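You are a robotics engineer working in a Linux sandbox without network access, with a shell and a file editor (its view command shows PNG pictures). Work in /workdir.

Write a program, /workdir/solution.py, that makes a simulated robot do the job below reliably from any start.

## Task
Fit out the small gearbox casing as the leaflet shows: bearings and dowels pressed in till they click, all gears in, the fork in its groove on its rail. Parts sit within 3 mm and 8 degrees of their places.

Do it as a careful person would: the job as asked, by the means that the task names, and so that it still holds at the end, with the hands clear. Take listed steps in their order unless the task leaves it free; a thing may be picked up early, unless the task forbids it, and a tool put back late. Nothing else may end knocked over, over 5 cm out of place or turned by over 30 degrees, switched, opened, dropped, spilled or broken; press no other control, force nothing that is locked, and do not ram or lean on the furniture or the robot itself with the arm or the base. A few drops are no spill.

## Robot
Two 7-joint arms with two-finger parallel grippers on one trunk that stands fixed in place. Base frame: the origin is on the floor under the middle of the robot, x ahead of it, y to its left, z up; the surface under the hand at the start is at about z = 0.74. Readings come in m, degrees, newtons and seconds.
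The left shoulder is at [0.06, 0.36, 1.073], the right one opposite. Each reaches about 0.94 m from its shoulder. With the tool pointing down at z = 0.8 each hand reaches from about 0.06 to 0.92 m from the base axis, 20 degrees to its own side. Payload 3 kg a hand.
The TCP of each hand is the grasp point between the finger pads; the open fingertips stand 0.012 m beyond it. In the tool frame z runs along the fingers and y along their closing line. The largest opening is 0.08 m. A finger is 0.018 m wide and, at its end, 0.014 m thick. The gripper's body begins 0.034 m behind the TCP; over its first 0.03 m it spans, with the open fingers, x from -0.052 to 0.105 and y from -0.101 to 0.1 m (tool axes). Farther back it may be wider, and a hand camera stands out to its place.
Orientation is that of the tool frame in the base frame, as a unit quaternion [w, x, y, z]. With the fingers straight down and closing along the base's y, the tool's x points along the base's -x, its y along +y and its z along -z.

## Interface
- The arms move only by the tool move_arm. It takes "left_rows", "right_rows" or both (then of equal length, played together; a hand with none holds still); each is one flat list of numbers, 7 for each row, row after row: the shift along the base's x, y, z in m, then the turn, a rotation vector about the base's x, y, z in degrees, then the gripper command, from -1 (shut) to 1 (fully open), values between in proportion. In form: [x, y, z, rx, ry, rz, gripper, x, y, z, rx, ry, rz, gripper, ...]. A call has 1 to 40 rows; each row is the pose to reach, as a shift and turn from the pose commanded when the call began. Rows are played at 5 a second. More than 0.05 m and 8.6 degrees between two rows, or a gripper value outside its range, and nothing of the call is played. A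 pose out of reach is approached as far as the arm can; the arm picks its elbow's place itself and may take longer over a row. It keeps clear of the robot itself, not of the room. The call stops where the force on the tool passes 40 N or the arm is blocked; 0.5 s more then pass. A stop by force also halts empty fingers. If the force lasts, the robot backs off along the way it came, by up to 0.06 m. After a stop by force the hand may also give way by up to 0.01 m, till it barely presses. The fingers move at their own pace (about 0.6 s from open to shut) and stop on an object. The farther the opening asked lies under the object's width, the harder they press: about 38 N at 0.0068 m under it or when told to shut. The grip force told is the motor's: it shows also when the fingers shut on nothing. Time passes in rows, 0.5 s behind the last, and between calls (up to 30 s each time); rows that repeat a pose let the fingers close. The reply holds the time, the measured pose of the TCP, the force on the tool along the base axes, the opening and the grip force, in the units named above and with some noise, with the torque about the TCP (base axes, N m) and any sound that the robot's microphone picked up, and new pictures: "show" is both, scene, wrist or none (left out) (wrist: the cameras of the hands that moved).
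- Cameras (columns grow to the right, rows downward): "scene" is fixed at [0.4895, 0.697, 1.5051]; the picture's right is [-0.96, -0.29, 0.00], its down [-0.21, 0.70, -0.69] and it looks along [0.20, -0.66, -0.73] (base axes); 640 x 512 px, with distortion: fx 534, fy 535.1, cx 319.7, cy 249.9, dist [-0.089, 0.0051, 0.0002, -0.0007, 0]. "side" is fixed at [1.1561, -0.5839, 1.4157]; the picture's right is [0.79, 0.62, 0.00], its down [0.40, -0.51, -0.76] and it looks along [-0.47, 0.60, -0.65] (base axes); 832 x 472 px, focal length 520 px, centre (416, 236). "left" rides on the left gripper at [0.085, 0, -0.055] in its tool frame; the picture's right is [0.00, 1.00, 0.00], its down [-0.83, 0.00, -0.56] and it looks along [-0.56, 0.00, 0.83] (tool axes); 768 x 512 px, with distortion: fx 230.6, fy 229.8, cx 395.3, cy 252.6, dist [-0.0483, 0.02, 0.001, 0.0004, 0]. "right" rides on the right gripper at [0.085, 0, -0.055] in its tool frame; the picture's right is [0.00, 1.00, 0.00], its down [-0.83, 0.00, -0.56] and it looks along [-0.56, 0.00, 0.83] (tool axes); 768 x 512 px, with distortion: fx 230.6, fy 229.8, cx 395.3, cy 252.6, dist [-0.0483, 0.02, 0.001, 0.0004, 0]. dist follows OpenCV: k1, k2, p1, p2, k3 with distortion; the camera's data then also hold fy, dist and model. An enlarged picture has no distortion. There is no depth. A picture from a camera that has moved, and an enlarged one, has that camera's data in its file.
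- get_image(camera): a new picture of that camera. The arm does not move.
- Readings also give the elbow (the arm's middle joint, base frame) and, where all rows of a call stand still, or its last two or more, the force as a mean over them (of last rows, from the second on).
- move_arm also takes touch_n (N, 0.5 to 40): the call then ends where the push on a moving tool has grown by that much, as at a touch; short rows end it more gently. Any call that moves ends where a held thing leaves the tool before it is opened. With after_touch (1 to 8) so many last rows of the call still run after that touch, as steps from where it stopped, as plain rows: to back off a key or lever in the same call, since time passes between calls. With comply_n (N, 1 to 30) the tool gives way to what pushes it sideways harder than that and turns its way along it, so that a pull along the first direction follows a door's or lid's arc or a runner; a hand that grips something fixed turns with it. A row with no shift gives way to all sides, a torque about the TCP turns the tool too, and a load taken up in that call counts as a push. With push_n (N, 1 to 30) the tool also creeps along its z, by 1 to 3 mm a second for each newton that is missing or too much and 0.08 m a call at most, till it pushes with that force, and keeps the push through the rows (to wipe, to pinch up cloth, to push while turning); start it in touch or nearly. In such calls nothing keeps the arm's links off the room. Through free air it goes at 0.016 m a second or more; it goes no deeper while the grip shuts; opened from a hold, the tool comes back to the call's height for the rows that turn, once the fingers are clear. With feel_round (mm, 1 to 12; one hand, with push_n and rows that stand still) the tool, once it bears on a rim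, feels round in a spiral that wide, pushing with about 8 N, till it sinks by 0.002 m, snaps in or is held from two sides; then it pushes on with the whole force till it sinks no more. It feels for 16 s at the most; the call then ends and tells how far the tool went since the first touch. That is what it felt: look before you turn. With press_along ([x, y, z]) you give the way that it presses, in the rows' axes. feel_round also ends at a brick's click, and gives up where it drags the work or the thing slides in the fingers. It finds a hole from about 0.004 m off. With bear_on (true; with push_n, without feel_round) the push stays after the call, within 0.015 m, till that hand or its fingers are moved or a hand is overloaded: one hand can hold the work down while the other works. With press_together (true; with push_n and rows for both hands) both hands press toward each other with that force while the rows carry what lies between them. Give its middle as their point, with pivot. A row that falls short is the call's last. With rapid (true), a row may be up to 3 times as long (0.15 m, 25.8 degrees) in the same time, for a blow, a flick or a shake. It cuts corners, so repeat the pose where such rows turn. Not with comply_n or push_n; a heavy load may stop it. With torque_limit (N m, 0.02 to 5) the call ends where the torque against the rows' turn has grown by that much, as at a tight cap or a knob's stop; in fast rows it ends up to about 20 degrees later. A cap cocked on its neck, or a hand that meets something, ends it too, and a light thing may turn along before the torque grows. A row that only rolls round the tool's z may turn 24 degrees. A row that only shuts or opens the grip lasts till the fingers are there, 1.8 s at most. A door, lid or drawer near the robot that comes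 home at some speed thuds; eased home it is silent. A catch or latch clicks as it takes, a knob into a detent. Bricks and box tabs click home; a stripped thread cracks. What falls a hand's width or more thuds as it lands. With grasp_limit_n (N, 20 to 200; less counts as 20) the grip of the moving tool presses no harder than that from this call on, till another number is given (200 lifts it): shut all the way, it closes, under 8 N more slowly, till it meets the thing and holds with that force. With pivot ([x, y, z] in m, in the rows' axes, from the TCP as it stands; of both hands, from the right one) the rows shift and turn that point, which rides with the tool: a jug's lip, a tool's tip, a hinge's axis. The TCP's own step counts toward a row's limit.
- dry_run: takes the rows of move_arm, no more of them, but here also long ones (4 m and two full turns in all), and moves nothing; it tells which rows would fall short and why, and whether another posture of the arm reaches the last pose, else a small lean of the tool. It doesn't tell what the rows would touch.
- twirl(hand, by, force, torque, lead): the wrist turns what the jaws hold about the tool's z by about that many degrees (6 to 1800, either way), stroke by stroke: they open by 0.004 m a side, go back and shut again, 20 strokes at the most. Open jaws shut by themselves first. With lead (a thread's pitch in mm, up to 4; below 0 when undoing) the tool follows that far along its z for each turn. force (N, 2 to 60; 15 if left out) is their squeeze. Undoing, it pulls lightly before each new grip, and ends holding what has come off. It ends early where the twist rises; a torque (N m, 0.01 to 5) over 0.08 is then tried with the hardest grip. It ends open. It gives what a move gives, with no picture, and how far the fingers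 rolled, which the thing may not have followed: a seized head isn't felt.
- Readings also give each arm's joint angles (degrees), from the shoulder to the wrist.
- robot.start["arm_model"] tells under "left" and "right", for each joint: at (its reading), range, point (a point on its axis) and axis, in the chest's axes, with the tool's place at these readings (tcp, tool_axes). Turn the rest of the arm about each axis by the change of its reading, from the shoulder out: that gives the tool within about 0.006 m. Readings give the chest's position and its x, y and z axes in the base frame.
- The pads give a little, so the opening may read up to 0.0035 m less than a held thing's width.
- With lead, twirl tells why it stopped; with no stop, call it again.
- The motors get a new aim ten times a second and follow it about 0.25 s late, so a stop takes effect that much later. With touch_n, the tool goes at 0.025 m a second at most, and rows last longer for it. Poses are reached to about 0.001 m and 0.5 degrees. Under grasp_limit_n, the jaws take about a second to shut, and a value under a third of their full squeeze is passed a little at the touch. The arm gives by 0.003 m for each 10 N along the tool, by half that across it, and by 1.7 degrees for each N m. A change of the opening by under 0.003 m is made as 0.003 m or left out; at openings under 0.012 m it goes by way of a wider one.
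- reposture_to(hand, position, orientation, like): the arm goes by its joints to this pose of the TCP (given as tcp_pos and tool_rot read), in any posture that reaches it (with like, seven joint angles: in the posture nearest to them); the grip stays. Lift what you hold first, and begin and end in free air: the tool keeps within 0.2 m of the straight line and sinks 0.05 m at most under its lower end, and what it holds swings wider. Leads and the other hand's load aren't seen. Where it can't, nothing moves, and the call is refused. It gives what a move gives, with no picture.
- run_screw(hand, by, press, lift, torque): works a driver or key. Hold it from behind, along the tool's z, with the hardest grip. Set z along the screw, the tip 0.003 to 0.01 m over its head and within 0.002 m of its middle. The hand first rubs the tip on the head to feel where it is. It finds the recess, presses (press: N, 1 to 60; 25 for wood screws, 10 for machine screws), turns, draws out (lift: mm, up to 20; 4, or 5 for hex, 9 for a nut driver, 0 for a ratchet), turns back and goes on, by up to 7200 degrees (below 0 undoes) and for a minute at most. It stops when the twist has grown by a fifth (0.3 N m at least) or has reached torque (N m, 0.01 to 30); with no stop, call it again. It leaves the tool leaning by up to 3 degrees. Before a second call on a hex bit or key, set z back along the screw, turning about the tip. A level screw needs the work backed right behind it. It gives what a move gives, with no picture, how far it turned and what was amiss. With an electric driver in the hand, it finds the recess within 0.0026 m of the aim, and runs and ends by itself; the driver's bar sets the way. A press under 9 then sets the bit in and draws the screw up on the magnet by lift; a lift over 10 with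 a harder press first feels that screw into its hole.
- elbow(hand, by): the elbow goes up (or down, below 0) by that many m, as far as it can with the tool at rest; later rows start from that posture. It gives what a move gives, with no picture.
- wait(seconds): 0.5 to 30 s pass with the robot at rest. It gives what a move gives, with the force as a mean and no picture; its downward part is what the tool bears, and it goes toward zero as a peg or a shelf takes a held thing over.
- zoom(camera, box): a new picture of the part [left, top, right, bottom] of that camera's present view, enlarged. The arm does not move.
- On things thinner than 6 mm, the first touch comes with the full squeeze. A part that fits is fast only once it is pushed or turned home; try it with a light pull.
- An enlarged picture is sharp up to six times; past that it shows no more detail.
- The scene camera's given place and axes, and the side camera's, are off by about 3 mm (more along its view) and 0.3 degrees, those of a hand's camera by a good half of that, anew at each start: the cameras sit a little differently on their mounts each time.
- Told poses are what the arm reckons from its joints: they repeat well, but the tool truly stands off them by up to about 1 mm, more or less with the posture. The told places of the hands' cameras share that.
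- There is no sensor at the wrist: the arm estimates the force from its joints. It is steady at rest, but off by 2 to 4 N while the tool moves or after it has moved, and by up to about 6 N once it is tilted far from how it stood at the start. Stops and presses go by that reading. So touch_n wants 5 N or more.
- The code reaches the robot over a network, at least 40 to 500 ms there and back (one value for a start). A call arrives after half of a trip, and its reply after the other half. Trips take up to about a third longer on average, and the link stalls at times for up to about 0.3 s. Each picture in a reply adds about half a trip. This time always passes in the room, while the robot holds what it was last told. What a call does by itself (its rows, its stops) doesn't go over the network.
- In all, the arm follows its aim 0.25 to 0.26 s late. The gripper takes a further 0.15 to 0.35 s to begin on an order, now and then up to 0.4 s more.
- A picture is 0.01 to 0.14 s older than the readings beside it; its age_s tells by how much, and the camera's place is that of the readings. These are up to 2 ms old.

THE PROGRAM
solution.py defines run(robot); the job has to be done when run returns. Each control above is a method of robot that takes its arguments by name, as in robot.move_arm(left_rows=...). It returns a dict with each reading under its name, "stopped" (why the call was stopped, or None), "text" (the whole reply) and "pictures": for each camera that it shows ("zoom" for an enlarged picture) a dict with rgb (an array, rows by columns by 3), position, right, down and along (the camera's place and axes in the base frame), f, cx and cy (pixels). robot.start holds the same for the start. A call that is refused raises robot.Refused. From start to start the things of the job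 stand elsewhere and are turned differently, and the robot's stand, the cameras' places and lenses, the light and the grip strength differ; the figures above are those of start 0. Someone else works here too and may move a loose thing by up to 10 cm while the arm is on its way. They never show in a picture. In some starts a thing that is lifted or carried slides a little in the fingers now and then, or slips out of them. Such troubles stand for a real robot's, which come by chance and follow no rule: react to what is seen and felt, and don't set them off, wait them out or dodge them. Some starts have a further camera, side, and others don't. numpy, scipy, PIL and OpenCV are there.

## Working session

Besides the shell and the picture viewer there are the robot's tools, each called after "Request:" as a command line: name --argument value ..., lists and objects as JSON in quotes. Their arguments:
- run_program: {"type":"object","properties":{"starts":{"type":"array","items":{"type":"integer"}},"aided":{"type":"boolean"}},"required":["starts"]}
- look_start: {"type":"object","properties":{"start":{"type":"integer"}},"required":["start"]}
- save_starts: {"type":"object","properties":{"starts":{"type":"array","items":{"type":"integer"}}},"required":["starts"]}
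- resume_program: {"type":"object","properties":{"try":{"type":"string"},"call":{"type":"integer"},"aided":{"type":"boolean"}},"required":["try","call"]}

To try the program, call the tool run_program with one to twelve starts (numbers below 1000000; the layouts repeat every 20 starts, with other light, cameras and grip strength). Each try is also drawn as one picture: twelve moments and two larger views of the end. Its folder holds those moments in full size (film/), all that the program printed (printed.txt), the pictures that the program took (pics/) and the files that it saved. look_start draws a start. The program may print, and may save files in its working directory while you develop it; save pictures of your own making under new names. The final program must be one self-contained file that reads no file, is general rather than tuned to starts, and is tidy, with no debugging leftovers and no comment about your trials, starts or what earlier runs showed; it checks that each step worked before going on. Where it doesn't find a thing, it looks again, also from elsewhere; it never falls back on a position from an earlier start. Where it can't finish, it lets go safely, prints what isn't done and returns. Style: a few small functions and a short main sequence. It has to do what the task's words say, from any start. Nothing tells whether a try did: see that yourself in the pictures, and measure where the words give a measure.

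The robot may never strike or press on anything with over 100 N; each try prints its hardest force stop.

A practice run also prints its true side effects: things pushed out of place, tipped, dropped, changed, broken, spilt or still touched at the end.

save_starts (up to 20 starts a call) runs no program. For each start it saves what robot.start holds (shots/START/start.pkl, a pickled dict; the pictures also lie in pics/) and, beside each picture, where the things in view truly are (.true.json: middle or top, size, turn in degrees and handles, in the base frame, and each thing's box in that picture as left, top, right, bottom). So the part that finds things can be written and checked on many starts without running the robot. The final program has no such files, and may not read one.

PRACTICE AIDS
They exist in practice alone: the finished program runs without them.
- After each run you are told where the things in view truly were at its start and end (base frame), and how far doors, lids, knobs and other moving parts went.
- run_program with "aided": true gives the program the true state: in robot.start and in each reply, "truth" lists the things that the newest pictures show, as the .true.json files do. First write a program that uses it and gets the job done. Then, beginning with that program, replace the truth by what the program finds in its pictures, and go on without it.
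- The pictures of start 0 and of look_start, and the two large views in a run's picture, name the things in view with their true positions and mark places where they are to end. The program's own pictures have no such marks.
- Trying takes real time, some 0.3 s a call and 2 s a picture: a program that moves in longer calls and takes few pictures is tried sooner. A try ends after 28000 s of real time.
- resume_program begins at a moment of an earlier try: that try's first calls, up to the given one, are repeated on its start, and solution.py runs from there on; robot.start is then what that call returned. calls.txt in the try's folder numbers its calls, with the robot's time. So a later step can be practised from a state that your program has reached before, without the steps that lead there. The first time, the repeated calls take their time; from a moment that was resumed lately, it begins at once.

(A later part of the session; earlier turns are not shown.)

```bash
cd /workdir && cat src/d_arm.py src/e_plan.py
```

```text
DOWN = np.diag([-1.0, 1, -1])
ZOOM_WIDE, ZOOM_FINGERS = (175, 28, 615, 321), (245, 250, 545, 450)
PLAIN_POSTURE = [-18, -40, 0, 162, 0, 58, -18]
JOINT_MARGINS = [(35, 25, 35, 42, 35, 35, 35), (35, 25, 35, 12, 35, 35, 35)]
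STRETCHED_ELBOW = 24
# Edges of a fully open finger's pad, in the tool frame, and their dark sides.
PAD_EDGES = [((8.25, 49.75, 7.68), (8.34, 49.71, -4.73), -1), ((7.12, 48.39, -5.64), (-8.31, 48.32, -5.69), -1),
             ((-9.4, 47.31, -5.32), (-9.06, 40.38, -5.28), -1), ((8.2, 47.74, 10.01), (8.13, 39.44, 9.81), 1)]


def tool_rot(coords):
    """The tool's axes from the last three of: x, y, z, lean about x and y, and yaw."""
    coords = np.asarray(coords, float)
    return turn(coords[..., 3:] * (1, 1, 0)) @ turn(coords[..., 5:] * UP) @ DOWN


class Ear:
    """Tells whether a press fit has clicked home, and how many have popped loose without clicking again."""

    def __init__(self):
        self.clicked, self.loosened = False, 0

    def listen(self, reply):
        for sound in re.findall('snap|click|pop', ' '.join(re.findall('heard:.*', reply['text']))):
            self.clicked = sound != 'pop'
            self.loosened = max(0, self.loosened + (-1 if self.clicked else 1))


class Arm:
    """One arm: its readings, motions, camera, and how comfortably it reaches a pose."""

    def __init__(self, robot, side, ear):
        self.robot, self.side, self.sign, self.ear = robot, side, 1 if side == 'left' else -1, ear
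        model = robot.start['arm_model'][side]
        chest = Pose(1000 * np.array(robot.start['chest position']), np.transpose(robot.start['chest axes']))
        self.joints = list(zip(np.array(model['axis']) @ chest.rot.T, chest(1000 * np.array(model['point']))))
        self.zero, self.limits = np.array(model['at']), np.array(model['range']).T
        self.limits[0, 3] = STRETCHED_ELBOW
        self.home = chest * Pose(1000 * np.array(model['tcp']), np.transpose(model['tool_axes']))
        self.shoulder = self.joints[0][1]
        self.rest = Pose(self.shoulder + (300, 100 * self.sign, -50), DOWN)
        self.lens = robot.get_image(camera=side)['pictures'][side]
        self.biases = [View(self.lens).tool.pos - 1000 * np.array(robot.start[side + '_tcp_pos'])]
        self.eye_fix, self.opening, self.plan, self.shunned = np.zeros(3), 80.0, None, []
        self.read(robot.start)

    def read(self, reply, aim=None):
        """Takes in the readings. They are coarser than the arm's moves, so an aim that they bear out is kept."""
        own = {name.removeprefix(self.side + '_'): value for name, value in reply.items()}
        self.told, self.angles, self.force = 1000 * np.array(own['tcp_pos']), own['joint angles'], own['ft_force']
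        self.width, self.squeeze = 1000 * own['grip_width'], own['grasp_force']
        self.pose = Pose(self.told + np.median(self.biases[-9:], 0),
                         Rotation.from_quat(np.roll(own['tool_rot'], -1)).as_matrix())
        if aim and np.linalg.norm(aim.pos - self.pose.pos) < 1 and not reply['stopped']:
            self.pose.pos = aim.pos
        if aim and aim.angle_to(self.pose) < 1.3:
            self.pose.rot = aim.rot
        if aim and 'out of reach' in reply['text']:
            self.shunned.append(aim)
        self.ear.listen(reply)
        self.reply = reply  #D

    def coords(self, pose):
        """Position, lean and yaw of a tool pose, with the yaw counted within the wrist's range."""
        across = np.cross(-UP, pose.axis)
        lean = unit(across) * np.degrees(np.arctan2(np.linalg.norm(across), -pose.axis[2]))
        yaw = Pose(rot=turn(-lean) @ pose.rot @ DOWN).yaw
        middle = self.middle_yaw(pose.pos)
        return np.array([*pose.pos, *lean[:2], middle + (yaw - middle + 180) % 360 - 180])

    def middle_yaw(self, pos):
        out = pos - self.shoulder
        return np.degrees(np.arctan2(out[..., 1], out[..., 0])) - 45 * self.sign

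    def forward(self, angles):
        """The TCP, the tool's axes and the Jacobian for each row of joint angles."""
        rot, pos, axes, points = np.tile(np.eye(3), (len(angles), 1, 1)), np.zeros(3), [], []
        for (axis, point), angle in zip(self.joints, (angles - self.zero).T):
            axes.append(rot @ axis)
            points.append(rot @ point + pos)
            rot = rot @ turn(np.outer(angle, axis))
            pos = points[-1] - rot @ point
        tcp = rot @ self.home.pos + pos
        return tcp, rot @ self.home.rot, np.dstack([np.cross(axes, tcp - points) / 300, axes]).transpose(1, 2, 0)

    def rehearse(self, goals, height=TABLE_Z + 180, starts=None, angles=None):
        """Works out the way up to a height, across and down to each goal, with the joints moving as little as may be.

        Gives each way's strain, which is 0 where the joints keep well off their limits and far over 1 out of reach, and
        the joint angles at its end.
        """
        first, last = np.broadcast_arrays(*(np.array([self.coords(p) for p in poses])
                                            for poses in (starts or [self.pose], goals)))
        angles = np.zeros((len(last), 7)) + (self.angles if angles is None else angles)
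        up, across = (c + np.outer(np.maximum(height - c[:, 2], 0), np.eye(6)[2]) for c in (first, last))
        legs = (first, up, 4), (up, across, 19), (across, last, 5), (last, last, 3)
        nearness = []
        for aims in np.concatenate([np.linspace(*leg)[1:] for leg in legs]):
            tcp, rot, jacobian = self.forward(angles)
            twist = Rotation.from_matrix(tool_rot(aims) @ rot.swapaxes(1, 2)).as_rotvec()
            error = np.c_[(aims[:, :3] - tcp) / 300, twist]
            square = jacobian @ jacobian.swapaxes(1, 2) + 0.001 * np.eye(6)
            step = jacobian.swapaxes(1, 2) @ np.linalg.solve(square, error[..., None])
            angles = np.clip(angles + np.degrees(step[..., 0]), *self.limits)
            nearness.append(1 - (np.abs(angles[:, None] - self.limits) / JOINT_MARGINS).min((1, 2)))
        wound = np.abs(last[:, 5] - self.middle_yaw(last[:, :3])) / 35 - 3.9
        flipping = np.clip(np.abs(angles[:, 4]) / 45 - 1, 0, 2) * (angles[:, 5] < 25)
        strain = 6 * np.clip(np.max([nearness[-1], 2 * np.max(nearness[3:], 0) - 1, wound], 0), 0, 2) ** 3
        strain += 2 * flipping + 300 * np.clip(np.linalg.norm(error, axis=1) - 0.005, 0, 1)
        for pose in self.shunned:
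            strain += np.linalg.norm((last - self.coords(pose)) / (90, 90, 90, 15, 15, 45), axis=1) < 1
        return strain, angles

    def strain(self, pose):
        return self.rehearse([pose])[0][0]

    def effort(self, pose):
        """A small cost for the way to a pose."""
        change = self.coords(pose) - self.coords(self.pose)
        return np.linalg.norm(change[:3]) / 1500 + np.linalg.norm(change[3:]) / 400

    def way(self, start, end, step):
        """The poses after start up to end, at most a step and 7 degrees apart."""
        first, change = self.coords(start), self.coords(end) - self.coords(start)
        count = int(np.ceil(max(np.linalg.norm(change[:3]) / step, np.linalg.norm(change[3:]) / 7, 1)))
        return [Pose(c[:3], tool_rot(c)) for c in first + np.outer(np.arange(1, count + 1) / count, change)]

    def path(self, stops, step):
        return [pose for start, end in zip((self.pose, *stops), stops) for pose in self.way(start, end, step)]

    def play(self, poses, **options):
        """Plays one row for each pose; tells whether it ran to the end."""
        shifts = [(p.pos - self.pose.pos) / 1000 for p in poses]
        turns = Rotation.from_matrix([p.rot @ self.pose.rot.T for p in poses]).as_rotvec(degrees=True)
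        rows = np.c_[shifts, turns, np.full(len(poses), np.clip(self.opening / 40 - 1, -1, 1))]
        reply = self.robot.move_arm(**{self.side + '_rows': rows.ravel().tolist()}, **options)
        self.read(reply, poses[-1])
        log_play(self, poses, options)  #D
        return not reply['stopped']

    def move(self, *stops, step=40, **options):
        """Goes through these poses and comes to rest; tells whether nothing stopped it."""
        poses = self.path(stops, step) + [stops[-1]]
        return all(self.play(self.way(self.pose, poses[i], 45) + poses[i + 1:i + 18], **options)
                   for i in range(0, len(poses), 18))

    def at(self, pose, slack):
        return np.linalg.norm(pose.pos - self.pose.pos) < slack and self.pose.angle_to(pose) < slack

    def go(self, *stops, step=40):
        """Goes through these poses and takes out what error is left at the last."""
        if not self.move(*stops, step=step):
            raise Trouble('the hand was stopped on its way')
        if not self.at(stops[-1], 1) and not (self.move(stops[-1], step=10) and self.at(stops[-1], 4)):
            raise Trouble('the hand did not get where it was to go')

    def twisted(self):
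        return abs(self.angles[2]) > 60

    def untwist(self):
        """Takes up a plain posture at the rest pose, if there is a way to it."""
        orientation = np.roll(Rotation.from_matrix(self.rest.rot).as_quat(), 1).tolist()
        with contextlib.suppress(self.robot.Refused):
            self.read(self.robot.reposture_to(hand=self.side, position=(self.rest.pos / 1000).tolist(),
                                              orientation=orientation, like=PLAIN_POSTURE))
        note('untwisted', self.side, self.angles)  #D

    def lower(self, pose, step=2, touch=12):
        """Goes slowly till it is there or meets something; tells whether it got there."""
        free = self.force
        for _ in range(4):
            before = self.pose
            if self.move(pose, step=step, touch_n=touch) or self.at(before, 1.5) or self.let_slip():
                break
            if np.linalg.norm(np.subtract(self.force, free)) > 8:
                break
        return self.at(pose, 1.5)

    def push_down(self, force, rows=10, wiggle=0):
        """Presses down with that force, while the tool goes round a circle of that radius."""
        ring = [self.pose.shifted(wiggle * turn(a * UP)[0]) for a in np.linspace(0, 360, rows - 2)]
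        self.play(ring + [self.pose] * 2, push_n=float(force), press_along=[0, 0, -1])

    def let_slip(self):
        return self.plan is not None and self.width < 3

    def set_opening(self, opening):
        """Opens or shuts the fingers and waits till they are there."""
        self.opening = opening
        for _ in range(3):
            self.play([self.pose] * 2)
            if abs(self.width - opening) < 2.5 or opening == 0 and self.squeeze > 15:
                break

    def picture(self, box):
        reply = self.robot.zoom(camera=self.side, box=[float(v) for v in box])
        self.ear.listen(reply)
        view = View(reply['pictures']['zoom'], self.eye_fix)
        self.pose = view.tool
        self.biases.append(view.tool.pos - self.told)
        return view

    def look(self, pts, margin=8):
        """An enlarged picture that takes in these points."""
        seen = (self.pose.inv()(pts) - CAMERA_AT) @ CAMERA_AXES.T
        depth = np.maximum(seen[:, 2:], 10)
        uv = (self.lens['cx'], self.lens['cy']) + self.lens['f'] * seen[:, :2] / depth
        pad, size = self.lens['f'] * margin / depth.mean(), np.array(self.lens['rgb'].shape[1::-1])
        half = np.array([1.5, 1]) * np.clip(((np.ptp(uv, axis=0) / 2 + pad) / (1.5, 1)).max(), 43, 170)
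        middle = np.clip((uv.min(0) + uv.max(0)) / 2, half, size - half)
        return self.picture((*(middle - half), *(middle + half)))

    def calibrate(self):
        """Finds how the camera sits from where it sees the open fingers; tells whether it saw them well."""
        self.eye_fix = np.zeros(3)
        view = self.picture(ZOOM_FINGERS)
        pads = [placed(np.vstack([line(np.multiply(a, (1, k, 1)), np.multiply(b, (1, k, 1)), 1, k * dark, step=1.2)
                                  for a, b, dark in PAD_EDGES]), view.tool) for k in (1, -1)]
        sights = [unit(pad[:, :3].mean(0) - view.eye) for pad in pads]
        shift = np.linalg.lstsq(np.vstack([np.eye(3) - np.outer(s, s) for s in sights]),
                                np.hstack([view.sweep(pad, 6) for pad in pads]), rcond=None)[0]
        for reach in (0.6, 0.4, 0.3, 0.3):
            across, off, clear = view.find_edges(placed(np.vstack(pads), Pose(shift)), reach)
            weight = clear / (1 + (2 * off / reach) ** 2)
            shift += np.linalg.lstsq(across * weight[:, None], off * weight, rcond=None)[0]
        self.eye_fix = -shift @ view.tool.rot
        note('calib', self.side, self.eye_fix, [w.mean() for w in np.split(weight, 2)])  #D
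        return min(w.mean() for w in np.split(weight, 2)) > 0.45


def widened(heights, margin):
    return cv2.dilate(heights, cv2.getStructuringElement(cv2.MORPH_ELLIPSE, (2 * margin + 1,) * 2))


class Relief:
    """The height of everything on the bench, on a millimetre grid in the casing's frame."""

    CORNER, SIZE = np.array([-450, -800]), (900, 1600)

    def __init__(self, casing, leaflet, parts, target=None):
        self.frame = casing.inv()
        bare = np.zeros(self.SIZE, np.float32)
        for x0, x1, y0, y1, top in FIXTURES:
            (i0, j0), (i1, j1) = self.cells((x0, y0)), self.cells((x1, y1))
            bare[i0:i1 + 1, j0:j1 + 1] = top
        wall = [self.cells(WALL)[:, ::-1].astype(np.int32)]
        cv2.polylines(cv2.fillPoly(bare, wall, 27), wall, True, 55.7, 9)
        for r, _, top, _, x, y in sorted(CASING.solids.tolist(), key=lambda solid: solid[2]):
            cv2.circle(bare, self.cells((x, y))[::-1].tolist(), round(r), top, -1)
        others = self.heaped(bare, [leaflet(Leaflet.cloud())] + [part.cloud for part in parts if part is not target])
        self.maps = {1: widened(self.heaped(others, [target.cloud] if target else []), 1),
                     3: widened(others, 3), 8: widened(others, 8)}

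    def cells(self, pts):
        return np.clip(np.rint(np.asarray(pts)[..., :2] - self.CORNER).astype(int), 0, np.subtract(self.SIZE, 1))

    def heaped(self, heights, clouds):
        heights = heights.copy()
        for pts in map(self.frame, clouds):
            np.maximum.at(heights, tuple(self.cells(pts).T), pts[:, 2].astype(np.float32))
        return heights

    def gaps(self, pose, pts, margin):
        """How far these points, placed at that pose, stand above what lies within the margin around them."""
        pts = (self.frame * pose)(pts)
        return pts[:, 2] - self.maps[margin][tuple(self.cells(pts).T)]

    def gap(self, pose, pts, margin):
        return float(self.gaps(pose, pts, margin).min())

    def chance(self, part):
        """1 if a part could rest at its pose, less if it would tip over, and 0 if it would lie deep in something."""
        cloud = part.cloud
        touching = cloud[self.gaps(Pose(), cloud, 3) < 6] - cloud.mean(0)
        steady = (touching @ circle(1, 0)[:, :3].T > -4).any(0).all()
        return (np.mean(self.gaps(Pose(), cloud, 1) < -8) < 0.2) * (1 if steady else 0.75)

    def crowding(self, tool, opening):
        """A cost that grows as the hand comes near things beside it."""
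        return sum(weight * np.clip(-self.gap(tool, hand_points(opening), margin) / 4, 0, 1)
                   for margin, weight in ((1, 30), (3, 1.2), (8, 0.4)))

    def free_spots(self, near, room=32):
        """Places all over the board that have that much room on all sides, those close to a point first."""
        x0, x1, y0, y1, top = np.add(FIXTURES[0], 0.8 * room * np.array([1, -1, 1, -1, 0]))
        grid = np.array([(x, y, top) for x in spaced(x0, x1, 10) for y in spaced(y0, y1, 10)])
        spots, area = [], disc(room, 0.1, 6, filled=True)
        for spot in sorted(self.frame.inv()(grid), key=lambda spot: np.linalg.norm(spot - near)):
            if all(apart(spot, other) > 35 for other in spots) and self.gap(Pose(spot), area, 8) > 0:
                spots.append(spot)
        if not spots:
            raise Trouble('there is no free place on the board')
        return spots


TIP_GAP, FINGER_PLAY, FORK_RUN = 0.7, 6, 28
WAYPOINTS = [(20, -165, 0), (-100, -140, 0), (-115, -25, 0), (-90, 115, 0), (20, 150, 0)]


class Plan(NamedTuple):
    """How a part gets to a seat: the tool's pose at the pick, the part in the tool, and the part in the casing."""

    cost: float
    arm: Arm
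    kind: Kind
    pick: Pose
    hold: Pose
    seat: Seat
    home: Pose


def flipped(kind, pose):
    return pose * Pose(kind.shape.height * UP, turn((180, 0, 0)))


def unrolled(pose):
    """The same place of a round part, with its y axis level."""
    return Pose(pose.pos, leaning(pose.heading, pose.tilt))


def grips(part):
    """Part poses and tool poses that pinch the part across its axis, with the tool's pitch against that axis."""
    kind = part.kind
    poses = [part.pose if kind is FORK or part.pose.tilt < 3 else unrolled(part.pose)]
    if kind.two_way:
        poses.append(flipped(kind, poses[0]))
    for pose in poses:
        pitches = [p for p in range(-85, 86, 5) if abs(p) < max(pose.tilt + 5, 21) and (p % 10 == 0 or abs(p) > 50)]
        for pitch in pitches:
            for spin in range(0, 360, 15):
                over_plate = 7 * (kind is FORK and 15 < spin % 180 < 165)
                tool = pose * Pose((kind.grip + over_plate) * UP, leaning(spin, pitch) @ DOWN)
                if tool.tilt > 139 and abs(tool.rot[2, 1]) < 0.25:
                    yield pose, tool, pitch


def contact(kind, hold):
    """The length of the part's side that the pads bear on when they hold it so."""
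    x, _, z = hold(np.outer(np.arange(1, kind.shape.height, 0.5), UP)).T
    return 0.5 * np.count_nonzero((np.abs(x) < 8) & (z > -5) & (z < 11.5))


def pinches(relief, part):
    """The ways to pinch a part where it lies: cost, tool pose, the part in the tool, and a name for that hold."""
    kind, opening = part.kind, part.kind.width + FINGER_PLAY
    for number, (pose, tool, pitch) in enumerate(grips(part)):
        tool = tool.raised(max(0, TIP_GAP - relief.gap(tool, hand_points(opening), 1)))
        hold = tool.inv() * pose
        bite, lean = contact(kind, hold), (180 - tool.tilt) / 40
        if bite >= 2.5:
            weak = 4 / bite + (kind in SHAFTS) * max(0, 11 - bite) / 3
            awkward = lean + 0.6 * lean ** 2 + 10 * tool.rot[2, 1] ** 2
            hidden_prongs = (kind is FORK) * max(0, -hold.rot[0, 0])
            cost = weak + awkward + hidden_prongs + relief.crowding(tool, opening)
            yield cost, tool, hold, number if kind is FORK else pitch


def picks(arm, options):
    """The arm's best pinch for each hold: cost, tool pose, the part in the tool, and the joint angles."""
    best = {}
    for (cost, tool, hold, name), strain, angles in zip(options, *arm.rehearse([option[1] for option in options])):
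        cost += strain + arm.effort(tool)
        if cost < best.get(name, (8,))[0]:
            best[name] = cost, tool, hold, angles
    return best.values()


def shortfall(relief, tool, kind):
    """How far above the pose that has the part home the fingers must let go."""
    return max(0.5, TIP_GAP - relief.gap(tool, hand_points(kind.width + FINGER_PLAY), 1))


def places(relief, casing, seat, hold):
    """The cost and the part's pose in the casing for each turn at which a part held so can go into its seat."""
    for spin in [0] if seat.kind is FORK else range(0, 360, 15):
        home = seat.pose * Pose(rot=turn(spin * UP))
        tool = casing * home * hold.inv()
        short = shortfall(relief, tool, seat.kind)
        if seat.mouth - seat.foot - short > np.clip(seat.kind.shape.height / 5, 2.5, 5):
            crowding = relief.crowding(tool.raised(short), seat.kind.width + FINGER_PLAY)
            low_camera = max(0, (tool.pos - tool(CAMERA_AT))[2] + 15) / 25
            yield short / 15 + crowding + low_camera + 0.6 * ((180 - tool.tilt) / 45) ** 2, home


def plans(arms, options, relief, casing, seats):
    """All workable ways to take a part by one of these pinches to one of these seats."""
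    for arm in arms if options else ():
        ways = [(Plan(cost + more, arm, seat.kind, pick, hold, seat, home), pick, casing * home * hold.inv(), angles)
                for cost, pick, hold, angles in picks(arm, options)
                for seat in seats for more, home in places(relief, casing, seat, hold)]
        if ways:
            own, starts, goals, angles = zip(*ways)
            for plan, goal, strain in zip(own, goals, arm.rehearse(goals, starts=starts, angles=angles)[0]):
                if strain < 6:
                    yield plan._replace(cost=plan.cost + strain + plan.pick.angle_to(goal) / 800)


def byway(arm, casing, goal):
    """The tool poses by which a part is carried round the open casing, where that is worth the way."""
    def measured(route):
        pts = np.array([arm.pose.pos, *route, goal.pos]) * (1, 1, 0)
        lengths = np.linalg.norm(np.diff(pts, axis=0), axis=1) + 30
        over = in_casing(casing.inv()(np.linspace(pts[:-1], pts[1:], 30)), 15).mean(0)
        return lengths @ (1 + 6 * over), route, np.cumsum(lengths) / lengths.sum()

    first, last = arm.coords(arm.pose), arm.coords(goal)
    routes = (route for count in range(5) for route in itertools.permutations(casing(WAYPOINTS), count))
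    _, route, shares = cheapest(map(measured, routes))
    between = first + np.outer(shares, last - first)
    poses = [Pose((*point[:2], coords[2]), tool_rot(coords)) for point, coords in zip(route, between)]
    return [pose for pose in poses if arm.strain(pose.raised(max(0, TABLE_Z + 160 - pose.pos[2]))) < 4]
```

```bash
cd /workdir && cat src/f_bench.py
```

```text
SIGHT = unit(CAMERA_AXES[2] - 0.33 * CAMERA_AXES[1])
SURVEY = [(-45, y, 12) for y in range(-380, 480, 170)]
TOUR = [(np.add(spot, shift), yaw) for yaw, shift in ((180, (-10, 85, 0)), (0, (110, 0, 0)), (90, (-100, 40, 0)))
        for spot in SURVEY]


def levelled(pose, pivot):
    """The pose without its tilt; the pivot, a point of its own frame, stays where it is."""
    rot = turn(pose.yaw * UP)
    return Pose(pose(pivot) - rot @ pivot, rot)


def leaning_fits(view, part, screens, steps=2, reach=6):
    """Fits of a part from starts that lean so many steps to each side and are shifted up to that far."""
    kind = part.kind
    for about in itertools.product(range(-steps, steps + 1), repeat=2):
        start = Pose(part.middle, turn(np.append(about, 0) * 300 / kind.size)) * Pose(-part.middle) * part.pose
        start = start.shifted(view.sweep(view.visible(kind.shape, start, screens), reach))
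        yield fit([view], kind.shape, start, [2 * reach / 3] * 3 + [4] * 3, screens=screens)


def which_way_up(view, fork):
    """Turns the fork's pose upside down if the picture bears that out better; its plate is a little off the middle."""
    seen, other = (max((fit([view], FORK.shape, pose * Pose(z * UP), [2] * 3 + [4] * 3) for z in (0.5, -0.5, -1.5)),
                       key=by_quality) for pose in (fork.pose, flipped(FORK, fork.pose)))
    note('way up', fork.pose.tilt, seen[1], other[1])  #D
    if other[1] > seen[1] * (1.03 if fork.pose.tilt < 65 else 1):
        fork.pose = other[0]


class Bench:
    """What is known of the casing and the parts, and the moving and looking that keep it up to date."""

    def __init__(self, robot):
        self.ear = Ear()
        self.arms = [Arm(robot, side, self.ear) for side in ('left', 'right')]
        self.casing, self.leaflet, self.loose, self.filled = None, None, [], []
        self.lost, self.drops, self.doubted = None, [], []
        self.nearby, self.tour = iter(()), itertools.cycle(TOUR)
        self.sides, self.refused = itertools.cycle((90, -90, 180, 0)), robot.Refused

    def part_in(self, seat):
        return Part(seat.kind, self.casing * seat.pose)

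    @property
    def fitted(self):
        return [self.part_in(seat) for seat in self.filled]

    @property
    def wanted(self):
        return [seat.kind for seat in JOB if seat not in self.filled]

    @property
    def obstacles(self):
        """The loose parts but for faint sightings at the casing, which has many forms that mimic a part."""
        return [p for p in self.loose if p.score > 0.8 or not in_casing(self.casing.inv()(p.middle), 25)]

    def relief(self, target=None):
        return self.relief_with(self.obstacles, target)

    def relief_with(self, loose, target=None):
        return Relief(self.casing, self.leaflet, loose + self.fitted, target)

    def screens(self, arm, but=None):
        """What may stand between the arm's camera and a thing."""
        return [(hand_screen(round(arm.width)), arm.pose), (CASING, self.casing), (Blocks, self.casing)] + [
            (part.kind.shape, part.pose) for part in self.loose + self.fitted
            if part is not but and apart(part.middle, arm.pose.pos) < 160]

    def travel(self, arm, goal, load=None):
        """Brings an arm to a pose over everything in between; the other arm stands back first."""
        for other in self.arms:
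            if other is not arm and goal is not arm.rest and not other.at(other.rest, 10):
                self.travel(other, other.rest)
        stops = [goal] if load is None else [*byway(arm, self.casing, goal), goal]
        if self.casing:
            relief, pts = self.relief(), hand_points(round(max(arm.width, arm.opening)))
            pts = pts if load is None else np.vstack([pts, load])
            least = max(p.pos[2] - relief.gap(p, pts, 8) for p in [arm.pose] + arm.path(stops, 15)) + 18
            extra = np.arange(0, 200, 30)
            height = least + extra[np.argmin(arm.rehearse([goal] * len(extra), least + extra)[0] + extra / 150)]
            up, over = ([p.raised(height - p.pos[2])] * 2 * int(p.pos[2] < height - 2) for p in (arm.pose, goal))
            stops = up + [p.raised(max(0, height - p.pos[2])) for p in stops[:-1]] + over + [goal]
        arm.go(*stops, step=40 if load is None else 30)

    def go_to_best(self, options, arms=None, opening=80, lift=0, target=None):
        """Brings the arm that suits over the cheapest of these costs and tool poses; gives the arm and that pose."""
        for arm in self.arms:
            if arm.twisted():
                self.travel(arm, arm.rest)
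                arm.untwist()
        relief, (costs, tools) = self.relief(target), zip(*options)
        costs = np.add(costs, [relief.crowding(tool, opening) for tool in tools])
        totals = [(cost + arm.effort(tool) + 1.5 * (arm not in (arms or self.arms)), arm, tool) for arm in self.arms
                  for cost, tool in zip(costs + arm.rehearse(tools)[0], tools)]
        total, arm, tool = cheapest(totals)
        if total > 10:
            raise Trouble('the place is out of reach')
        arm.opening = opening
        self.travel(arm, tool.raised(lift))
        return arm, tool

    def view_of(self, target, distance, yaw=0, lean=0, arms=None):
        """Looks at a point from that far off, with the hand at about that yaw and lean."""
        options = []
        for more_yaw, more_lean in itertools.product(range(-180, 180, 30), (0, 15)):
            rot = leaning(yaw + more_yaw, -lean - more_lean) @ DOWN
            tool = Pose(target - rot @ (CAMERA_AT + distance * SIGHT), rot)
            options.append((abs(more_yaw) / 60 + more_lean / 20, tool))
        arm, _ = self.go_to_best(options, arms)
        return arm, arm.picture(ZOOM_WIDE)

    def start(self):
        """Calibrates the cameras, finds the casing and the leaflet, and surveys the parts."""
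        for arm in self.arms:
            for shift in ((0, 0, 0), (-60, 0, 0), (-40, -120 * arm.sign, 30), (100, -60 * arm.sign, 0), (0, 0, 0)):
                if arm.calibrate():
                    break
                self.travel(arm, arm.rest.shifted(shift))
        self.find_casing()
        self.find_leaflet()
        for spot in SURVEY:
            self.inspect(self.casing(spot), 300, 210)
        self.search(self.wanted, itertools.islice(self.tour, len(SURVEY)))

    def find_casing(self):
        for arm, x, y in ((0, 535, 0), (1, 535, -150), (0, 535, 200), (1, 650, -100), (0, 400, 100)):
            self.travel(self.arms[arm], Pose((x, y, TABLE_Z + 350), DOWN))
            pose, quality = find_casing(self.arms[arm].picture(ZOOM_WIDE))
            note('casing', pose.pos, pose.yaw, quality)  #D
            if quality > 0.4:
                self.casing = levelled(pose, 50 * UP)
                self.leaflet = self.casing * Pose((150, -65, 0))
                _, view = self.view_of(self.casing(45 * UP), 190)
                if self.refit_casing(view, 50 * UP, [(CASING, self.casing)], slack=2):
                    return
        raise Trouble('the casing was not found')

    def find_leaflet(self):
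        for y in (-60, -160, 40):
            pose, quality = find_leaflet(self.view_of(self.casing((90, y, 0)), 340)[1], self.casing)
            note('leaflet', (self.casing.inv() * pose).pos, pose.yaw, quality)  #D
            show_leaflet(self, pose)  #D
            if quality > 0.45:
                self.leaflet = pose
                return

    def refit_casing(self, view, pivot, screens, slack=1):
        """Places the casing anew from a picture, truest at the pivot; tells whether the picture bore it out."""
        def fit_from(x, y, yaw_spread=2):
            reaches = (1.8 * slack, 1.2 * slack, 0.7 * slack, 0.4 * slack, 0.3)
            return fit([view], CASING, self.casing.shifted((x, y, 0)), (2, 2, 1.5, 0.25, 0.25, yaw_spread),
                       Pose(self.casing(pivot)), screens, reaches)

        pose, quality = fit_from(0, 0, 0.5)
        if quality < 0.35:
            moved = max(itertools.starmap(fit_from, itertools.product(range(-6, 7, 3), repeat=2)), key=by_quality)
            note('refit wide', quality, moved[1])  #D
            pose, quality = moved if moved[1] > max(1.25 * quality, 0.33) else (pose, quality)
        note('refit', pose(pivot) - self.casing(pivot), pose.yaw, pose.tilt, quality)  #D
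        show('casing', view, CASING, pose, screens)  #D
        if quality > 0.25:
            self.casing = levelled(pose, pivot)
        return quality > 0.25

    def look_at_casing(self, arm, seat):
        """Measures the casing around a seat from where the hand stands."""
        near = CASING.edges[np.linalg.norm(CASING.edges[:, :3] - seat.entry, axis=1) < 110, :3]
        if len(near):
            view = arm.look(self.casing(near), margin=4)
            held = [(arm.plan.kind.shape, arm.pose * arm.plan.hold)] if arm.plan else []
            self.refit_casing(view, seat.entry, self.screens(arm) + held)

    def parts_in(self, view, target, radius):
        """The loose parts around a point of a picture. Only kinds that are not all accounted for are searched for."""
        finder, wanted = Finder(view, self.casing, self.leaflet, self.fitted, target, radius), self.wanted
        stood = [self.part_in(hole) for hole in HOLES]
        found = finder.again(hint for hint in self.loose + stood if hint.kind in wanted)
        sure = [p.kind for p in found + [p for p in self.loose if not view.shows(p.middle)] if p.score > 0.85]
        missing = {kind for kind in wanted if sure.count(kind) < wanted.count(kind)}
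        found += finder.search(missing - {self.lost}, found)
        relief = self.relief_with([part for part in self.loose if part.kind is not self.lost and part.score > 0.85])
        if self.lost in missing:
            inside = any(in_casing(self.casing.inv()(drop.middle), 45) for drop in self.drops)
            found += finder.search([self.lost], found, relief, inside)
        for part in found:
            borne_out = any(part.same_as(old) and np.linalg.norm(old.eye - view.eye) > 50 for old in self.loose)
            part.score *= relief.chance(part) if part.kind is self.lost else 1
            part.score += 0.1 * (borne_out - sum(map(part.same_as, self.doubted)))
        return finder.choose(found)

    def inspect(self, target, distance, radius, **approach):
        """Looks for loose parts around a point and notes them; gives the arm, the picture and the parts seen."""
        arm, view = self.view_of(target, distance, **approach)
        if self.lost and view.shows(self.casing(CASING.skin)).mean() > 0.5:
            self.refit_casing(view, 50 * UP, self.screens(arm))
        seen = self.parts_in(view, target, radius)
        for part in self.loose:
            if distance < 250 and apart(part.middle, target) < 90:
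                part.score -= 0.2
        for part in seen:
            same = [old for old in self.loose if part.covers(old, view.eye) or old.covers(part, view.eye)]
            if distance < 250 or all(old.score < part.score for old in same):
                part.score = max(p.score for p in [part, *same] if p.same_as(part))
                self.loose = [old for old in self.loose if old not in same] + [part]
        self.loose = [part for part in self.loose if part.score > 0.55]
        show_parts(self, view, seen)  #D
        return arm, view, seen

    def noted(self, kind, least=0.55):
        """The sightings of a kind, those first that are clear and near where one has fallen."""
        def rank(part):
            return sum(min(apart(part.middle, drop.middle) / 600, 0.3) for drop in self.drops[-1:]) - part.score

        return sorted((part for part in self.loose if part.kind is kind and part.score > least), key=rank)

    def turn_to(self, kind):
        """Forgets what went wrong with other kinds, and the sightings that clearer ones leave no part for."""
        self.ear.clicked, self.doubted, self.nearby = False, [], iter(())
        self.drops = [drop for drop in self.drops if drop.kind is kind]
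        self.lost = kind if self.drops else None
        self.loose = [part for part in self.loose
                      if len(self.noted(part.kind, part.score + 0.1)) < self.wanted.count(part.kind)]

    def look_next_at(self, part):
        x, y, _ = self.casing.inv()(part.middle)
        self.nearby = iter([((x, y, 20), yaw) for yaw in (0, 90, -90)])

    def lose(self, part):
        """Notes that a part may have fallen from where it was."""
        self.lost = part.kind
        self.drops.append(Part(part.kind, part.pose))
        self.look_next_at(part)

    def doubt(self, part):
        """Counts it against a sighting that it did not stand a closer test."""
        if not self.doubted and not self.drops:
            self.look_next_at(part)
        part.score = min(part.score, 1) - 0.2
        self.doubted.append(part)

    def search(self, kinds, places):
        """Takes places in the casing's frame, each with a yaw, and looks there till these kinds are accounted for."""
        while any(len(self.noted(k, 0.8)) < self.wanted.count(k) for k in kinds) and (place := next(places, None)):
            with contextlib.suppress(Trouble):
                self.inspect(self.casing(place[0]), 260, 210, yaw=place[1])

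    def locate(self, seat):
        """Finds a part for that seat and makes sure of it from close by; gives the arm, its picture and the part."""
        for attempt in range(6):
            self.search([seat.kind], self.nearby)
            if attempt or len(self.doubted) > 1:
                self.search([seat.kind], itertools.islice(self.tour, len(SURVEY)))
            for noted in self.noted(seat.kind)[:1]:
                ends = np.array([noted.middle, self.casing(seat.pose.pos)])
                nearer = min(self.arms, key=lambda arm: np.linalg.norm(ends - arm.shoulder, axis=1).max())
                yaw, lean = next(self.sides) if attempt else 0, 18 * (seat.kind is RAIL or attempt % 3 == 2)
                with contextlib.suppress(Trouble):
                    arm, view, seen = self.inspect(noted.middle, 190, 140, yaw=yaw, lean=lean, arms=[nearer])
                    for part in seen:
                        if part.kind is seat.kind and np.linalg.norm(part.middle - noted.middle) < 25:
                            if part.kind is FORK and self.drops:
                                which_way_up(view, part)
                            return arm, view, part
                self.doubt(noted)
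            self.lost = seat.kind
        self.doubted = []
        self.lose(self.part_in(seat))
        raise Trouble(f'no {seat.kind.name} was found')

    def look_close(self, arm, part, earlier):
        """Measures a part from where the hand stands, together with earlier pictures; gives the new picture."""
        kind = part.kind
        view, screens = arm.look(part.pose(kind.shape.skin)), self.screens(arm, part)

        def borne_out(result):
            checks = [fit([old], kind.shape, result[0], [0.3] * 6, None, screens[1:], (0.8,)) for old in earlier]
            return sum(map(by_quality, [result, *checks]))

        pose, quality = next(leaning_fits(view, part, screens, steps=0, reach=3))
        if quality < 0.9 * kind.usual:
            starts = [part] + [drop for drop in self.drops[-1:] if drop.same_as(part, 15)]
            leant = [result for start in starts for result in leaning_fits(view, start, screens)]
            note('close wide', quality / kind.usual)  #D
            pose, quality = max([(pose, quality), *leant], key=borne_out)
        note('close', kind.name, quality / kind.usual, pose(kind.core.mean(0)) - part.middle, pose.tilt)  #D
        show('close', view, kind.shape, pose, screens)  #D
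        if kind.likeness(quality, pose, view) < 0.6:
            self.doubt(part)
            raise Trouble(f'the {kind.name} is no longer where it was seen')
        views = [*earlier, view]
        pose, _ = fit(views, kind.shape, pose, (2, 2, 2, 4, 4, 4), screens=screens[1:])
        if rest := at_rest(kind, pose, self.casing):
            pose, _ = fit(views, kind.shape, rest, (1, 1, 1, 0.02, 0.02, 3), screens=screens[1:])
        part.pose = pose
        compare('part', self, arm, kind, pose)  #D
        return view
```

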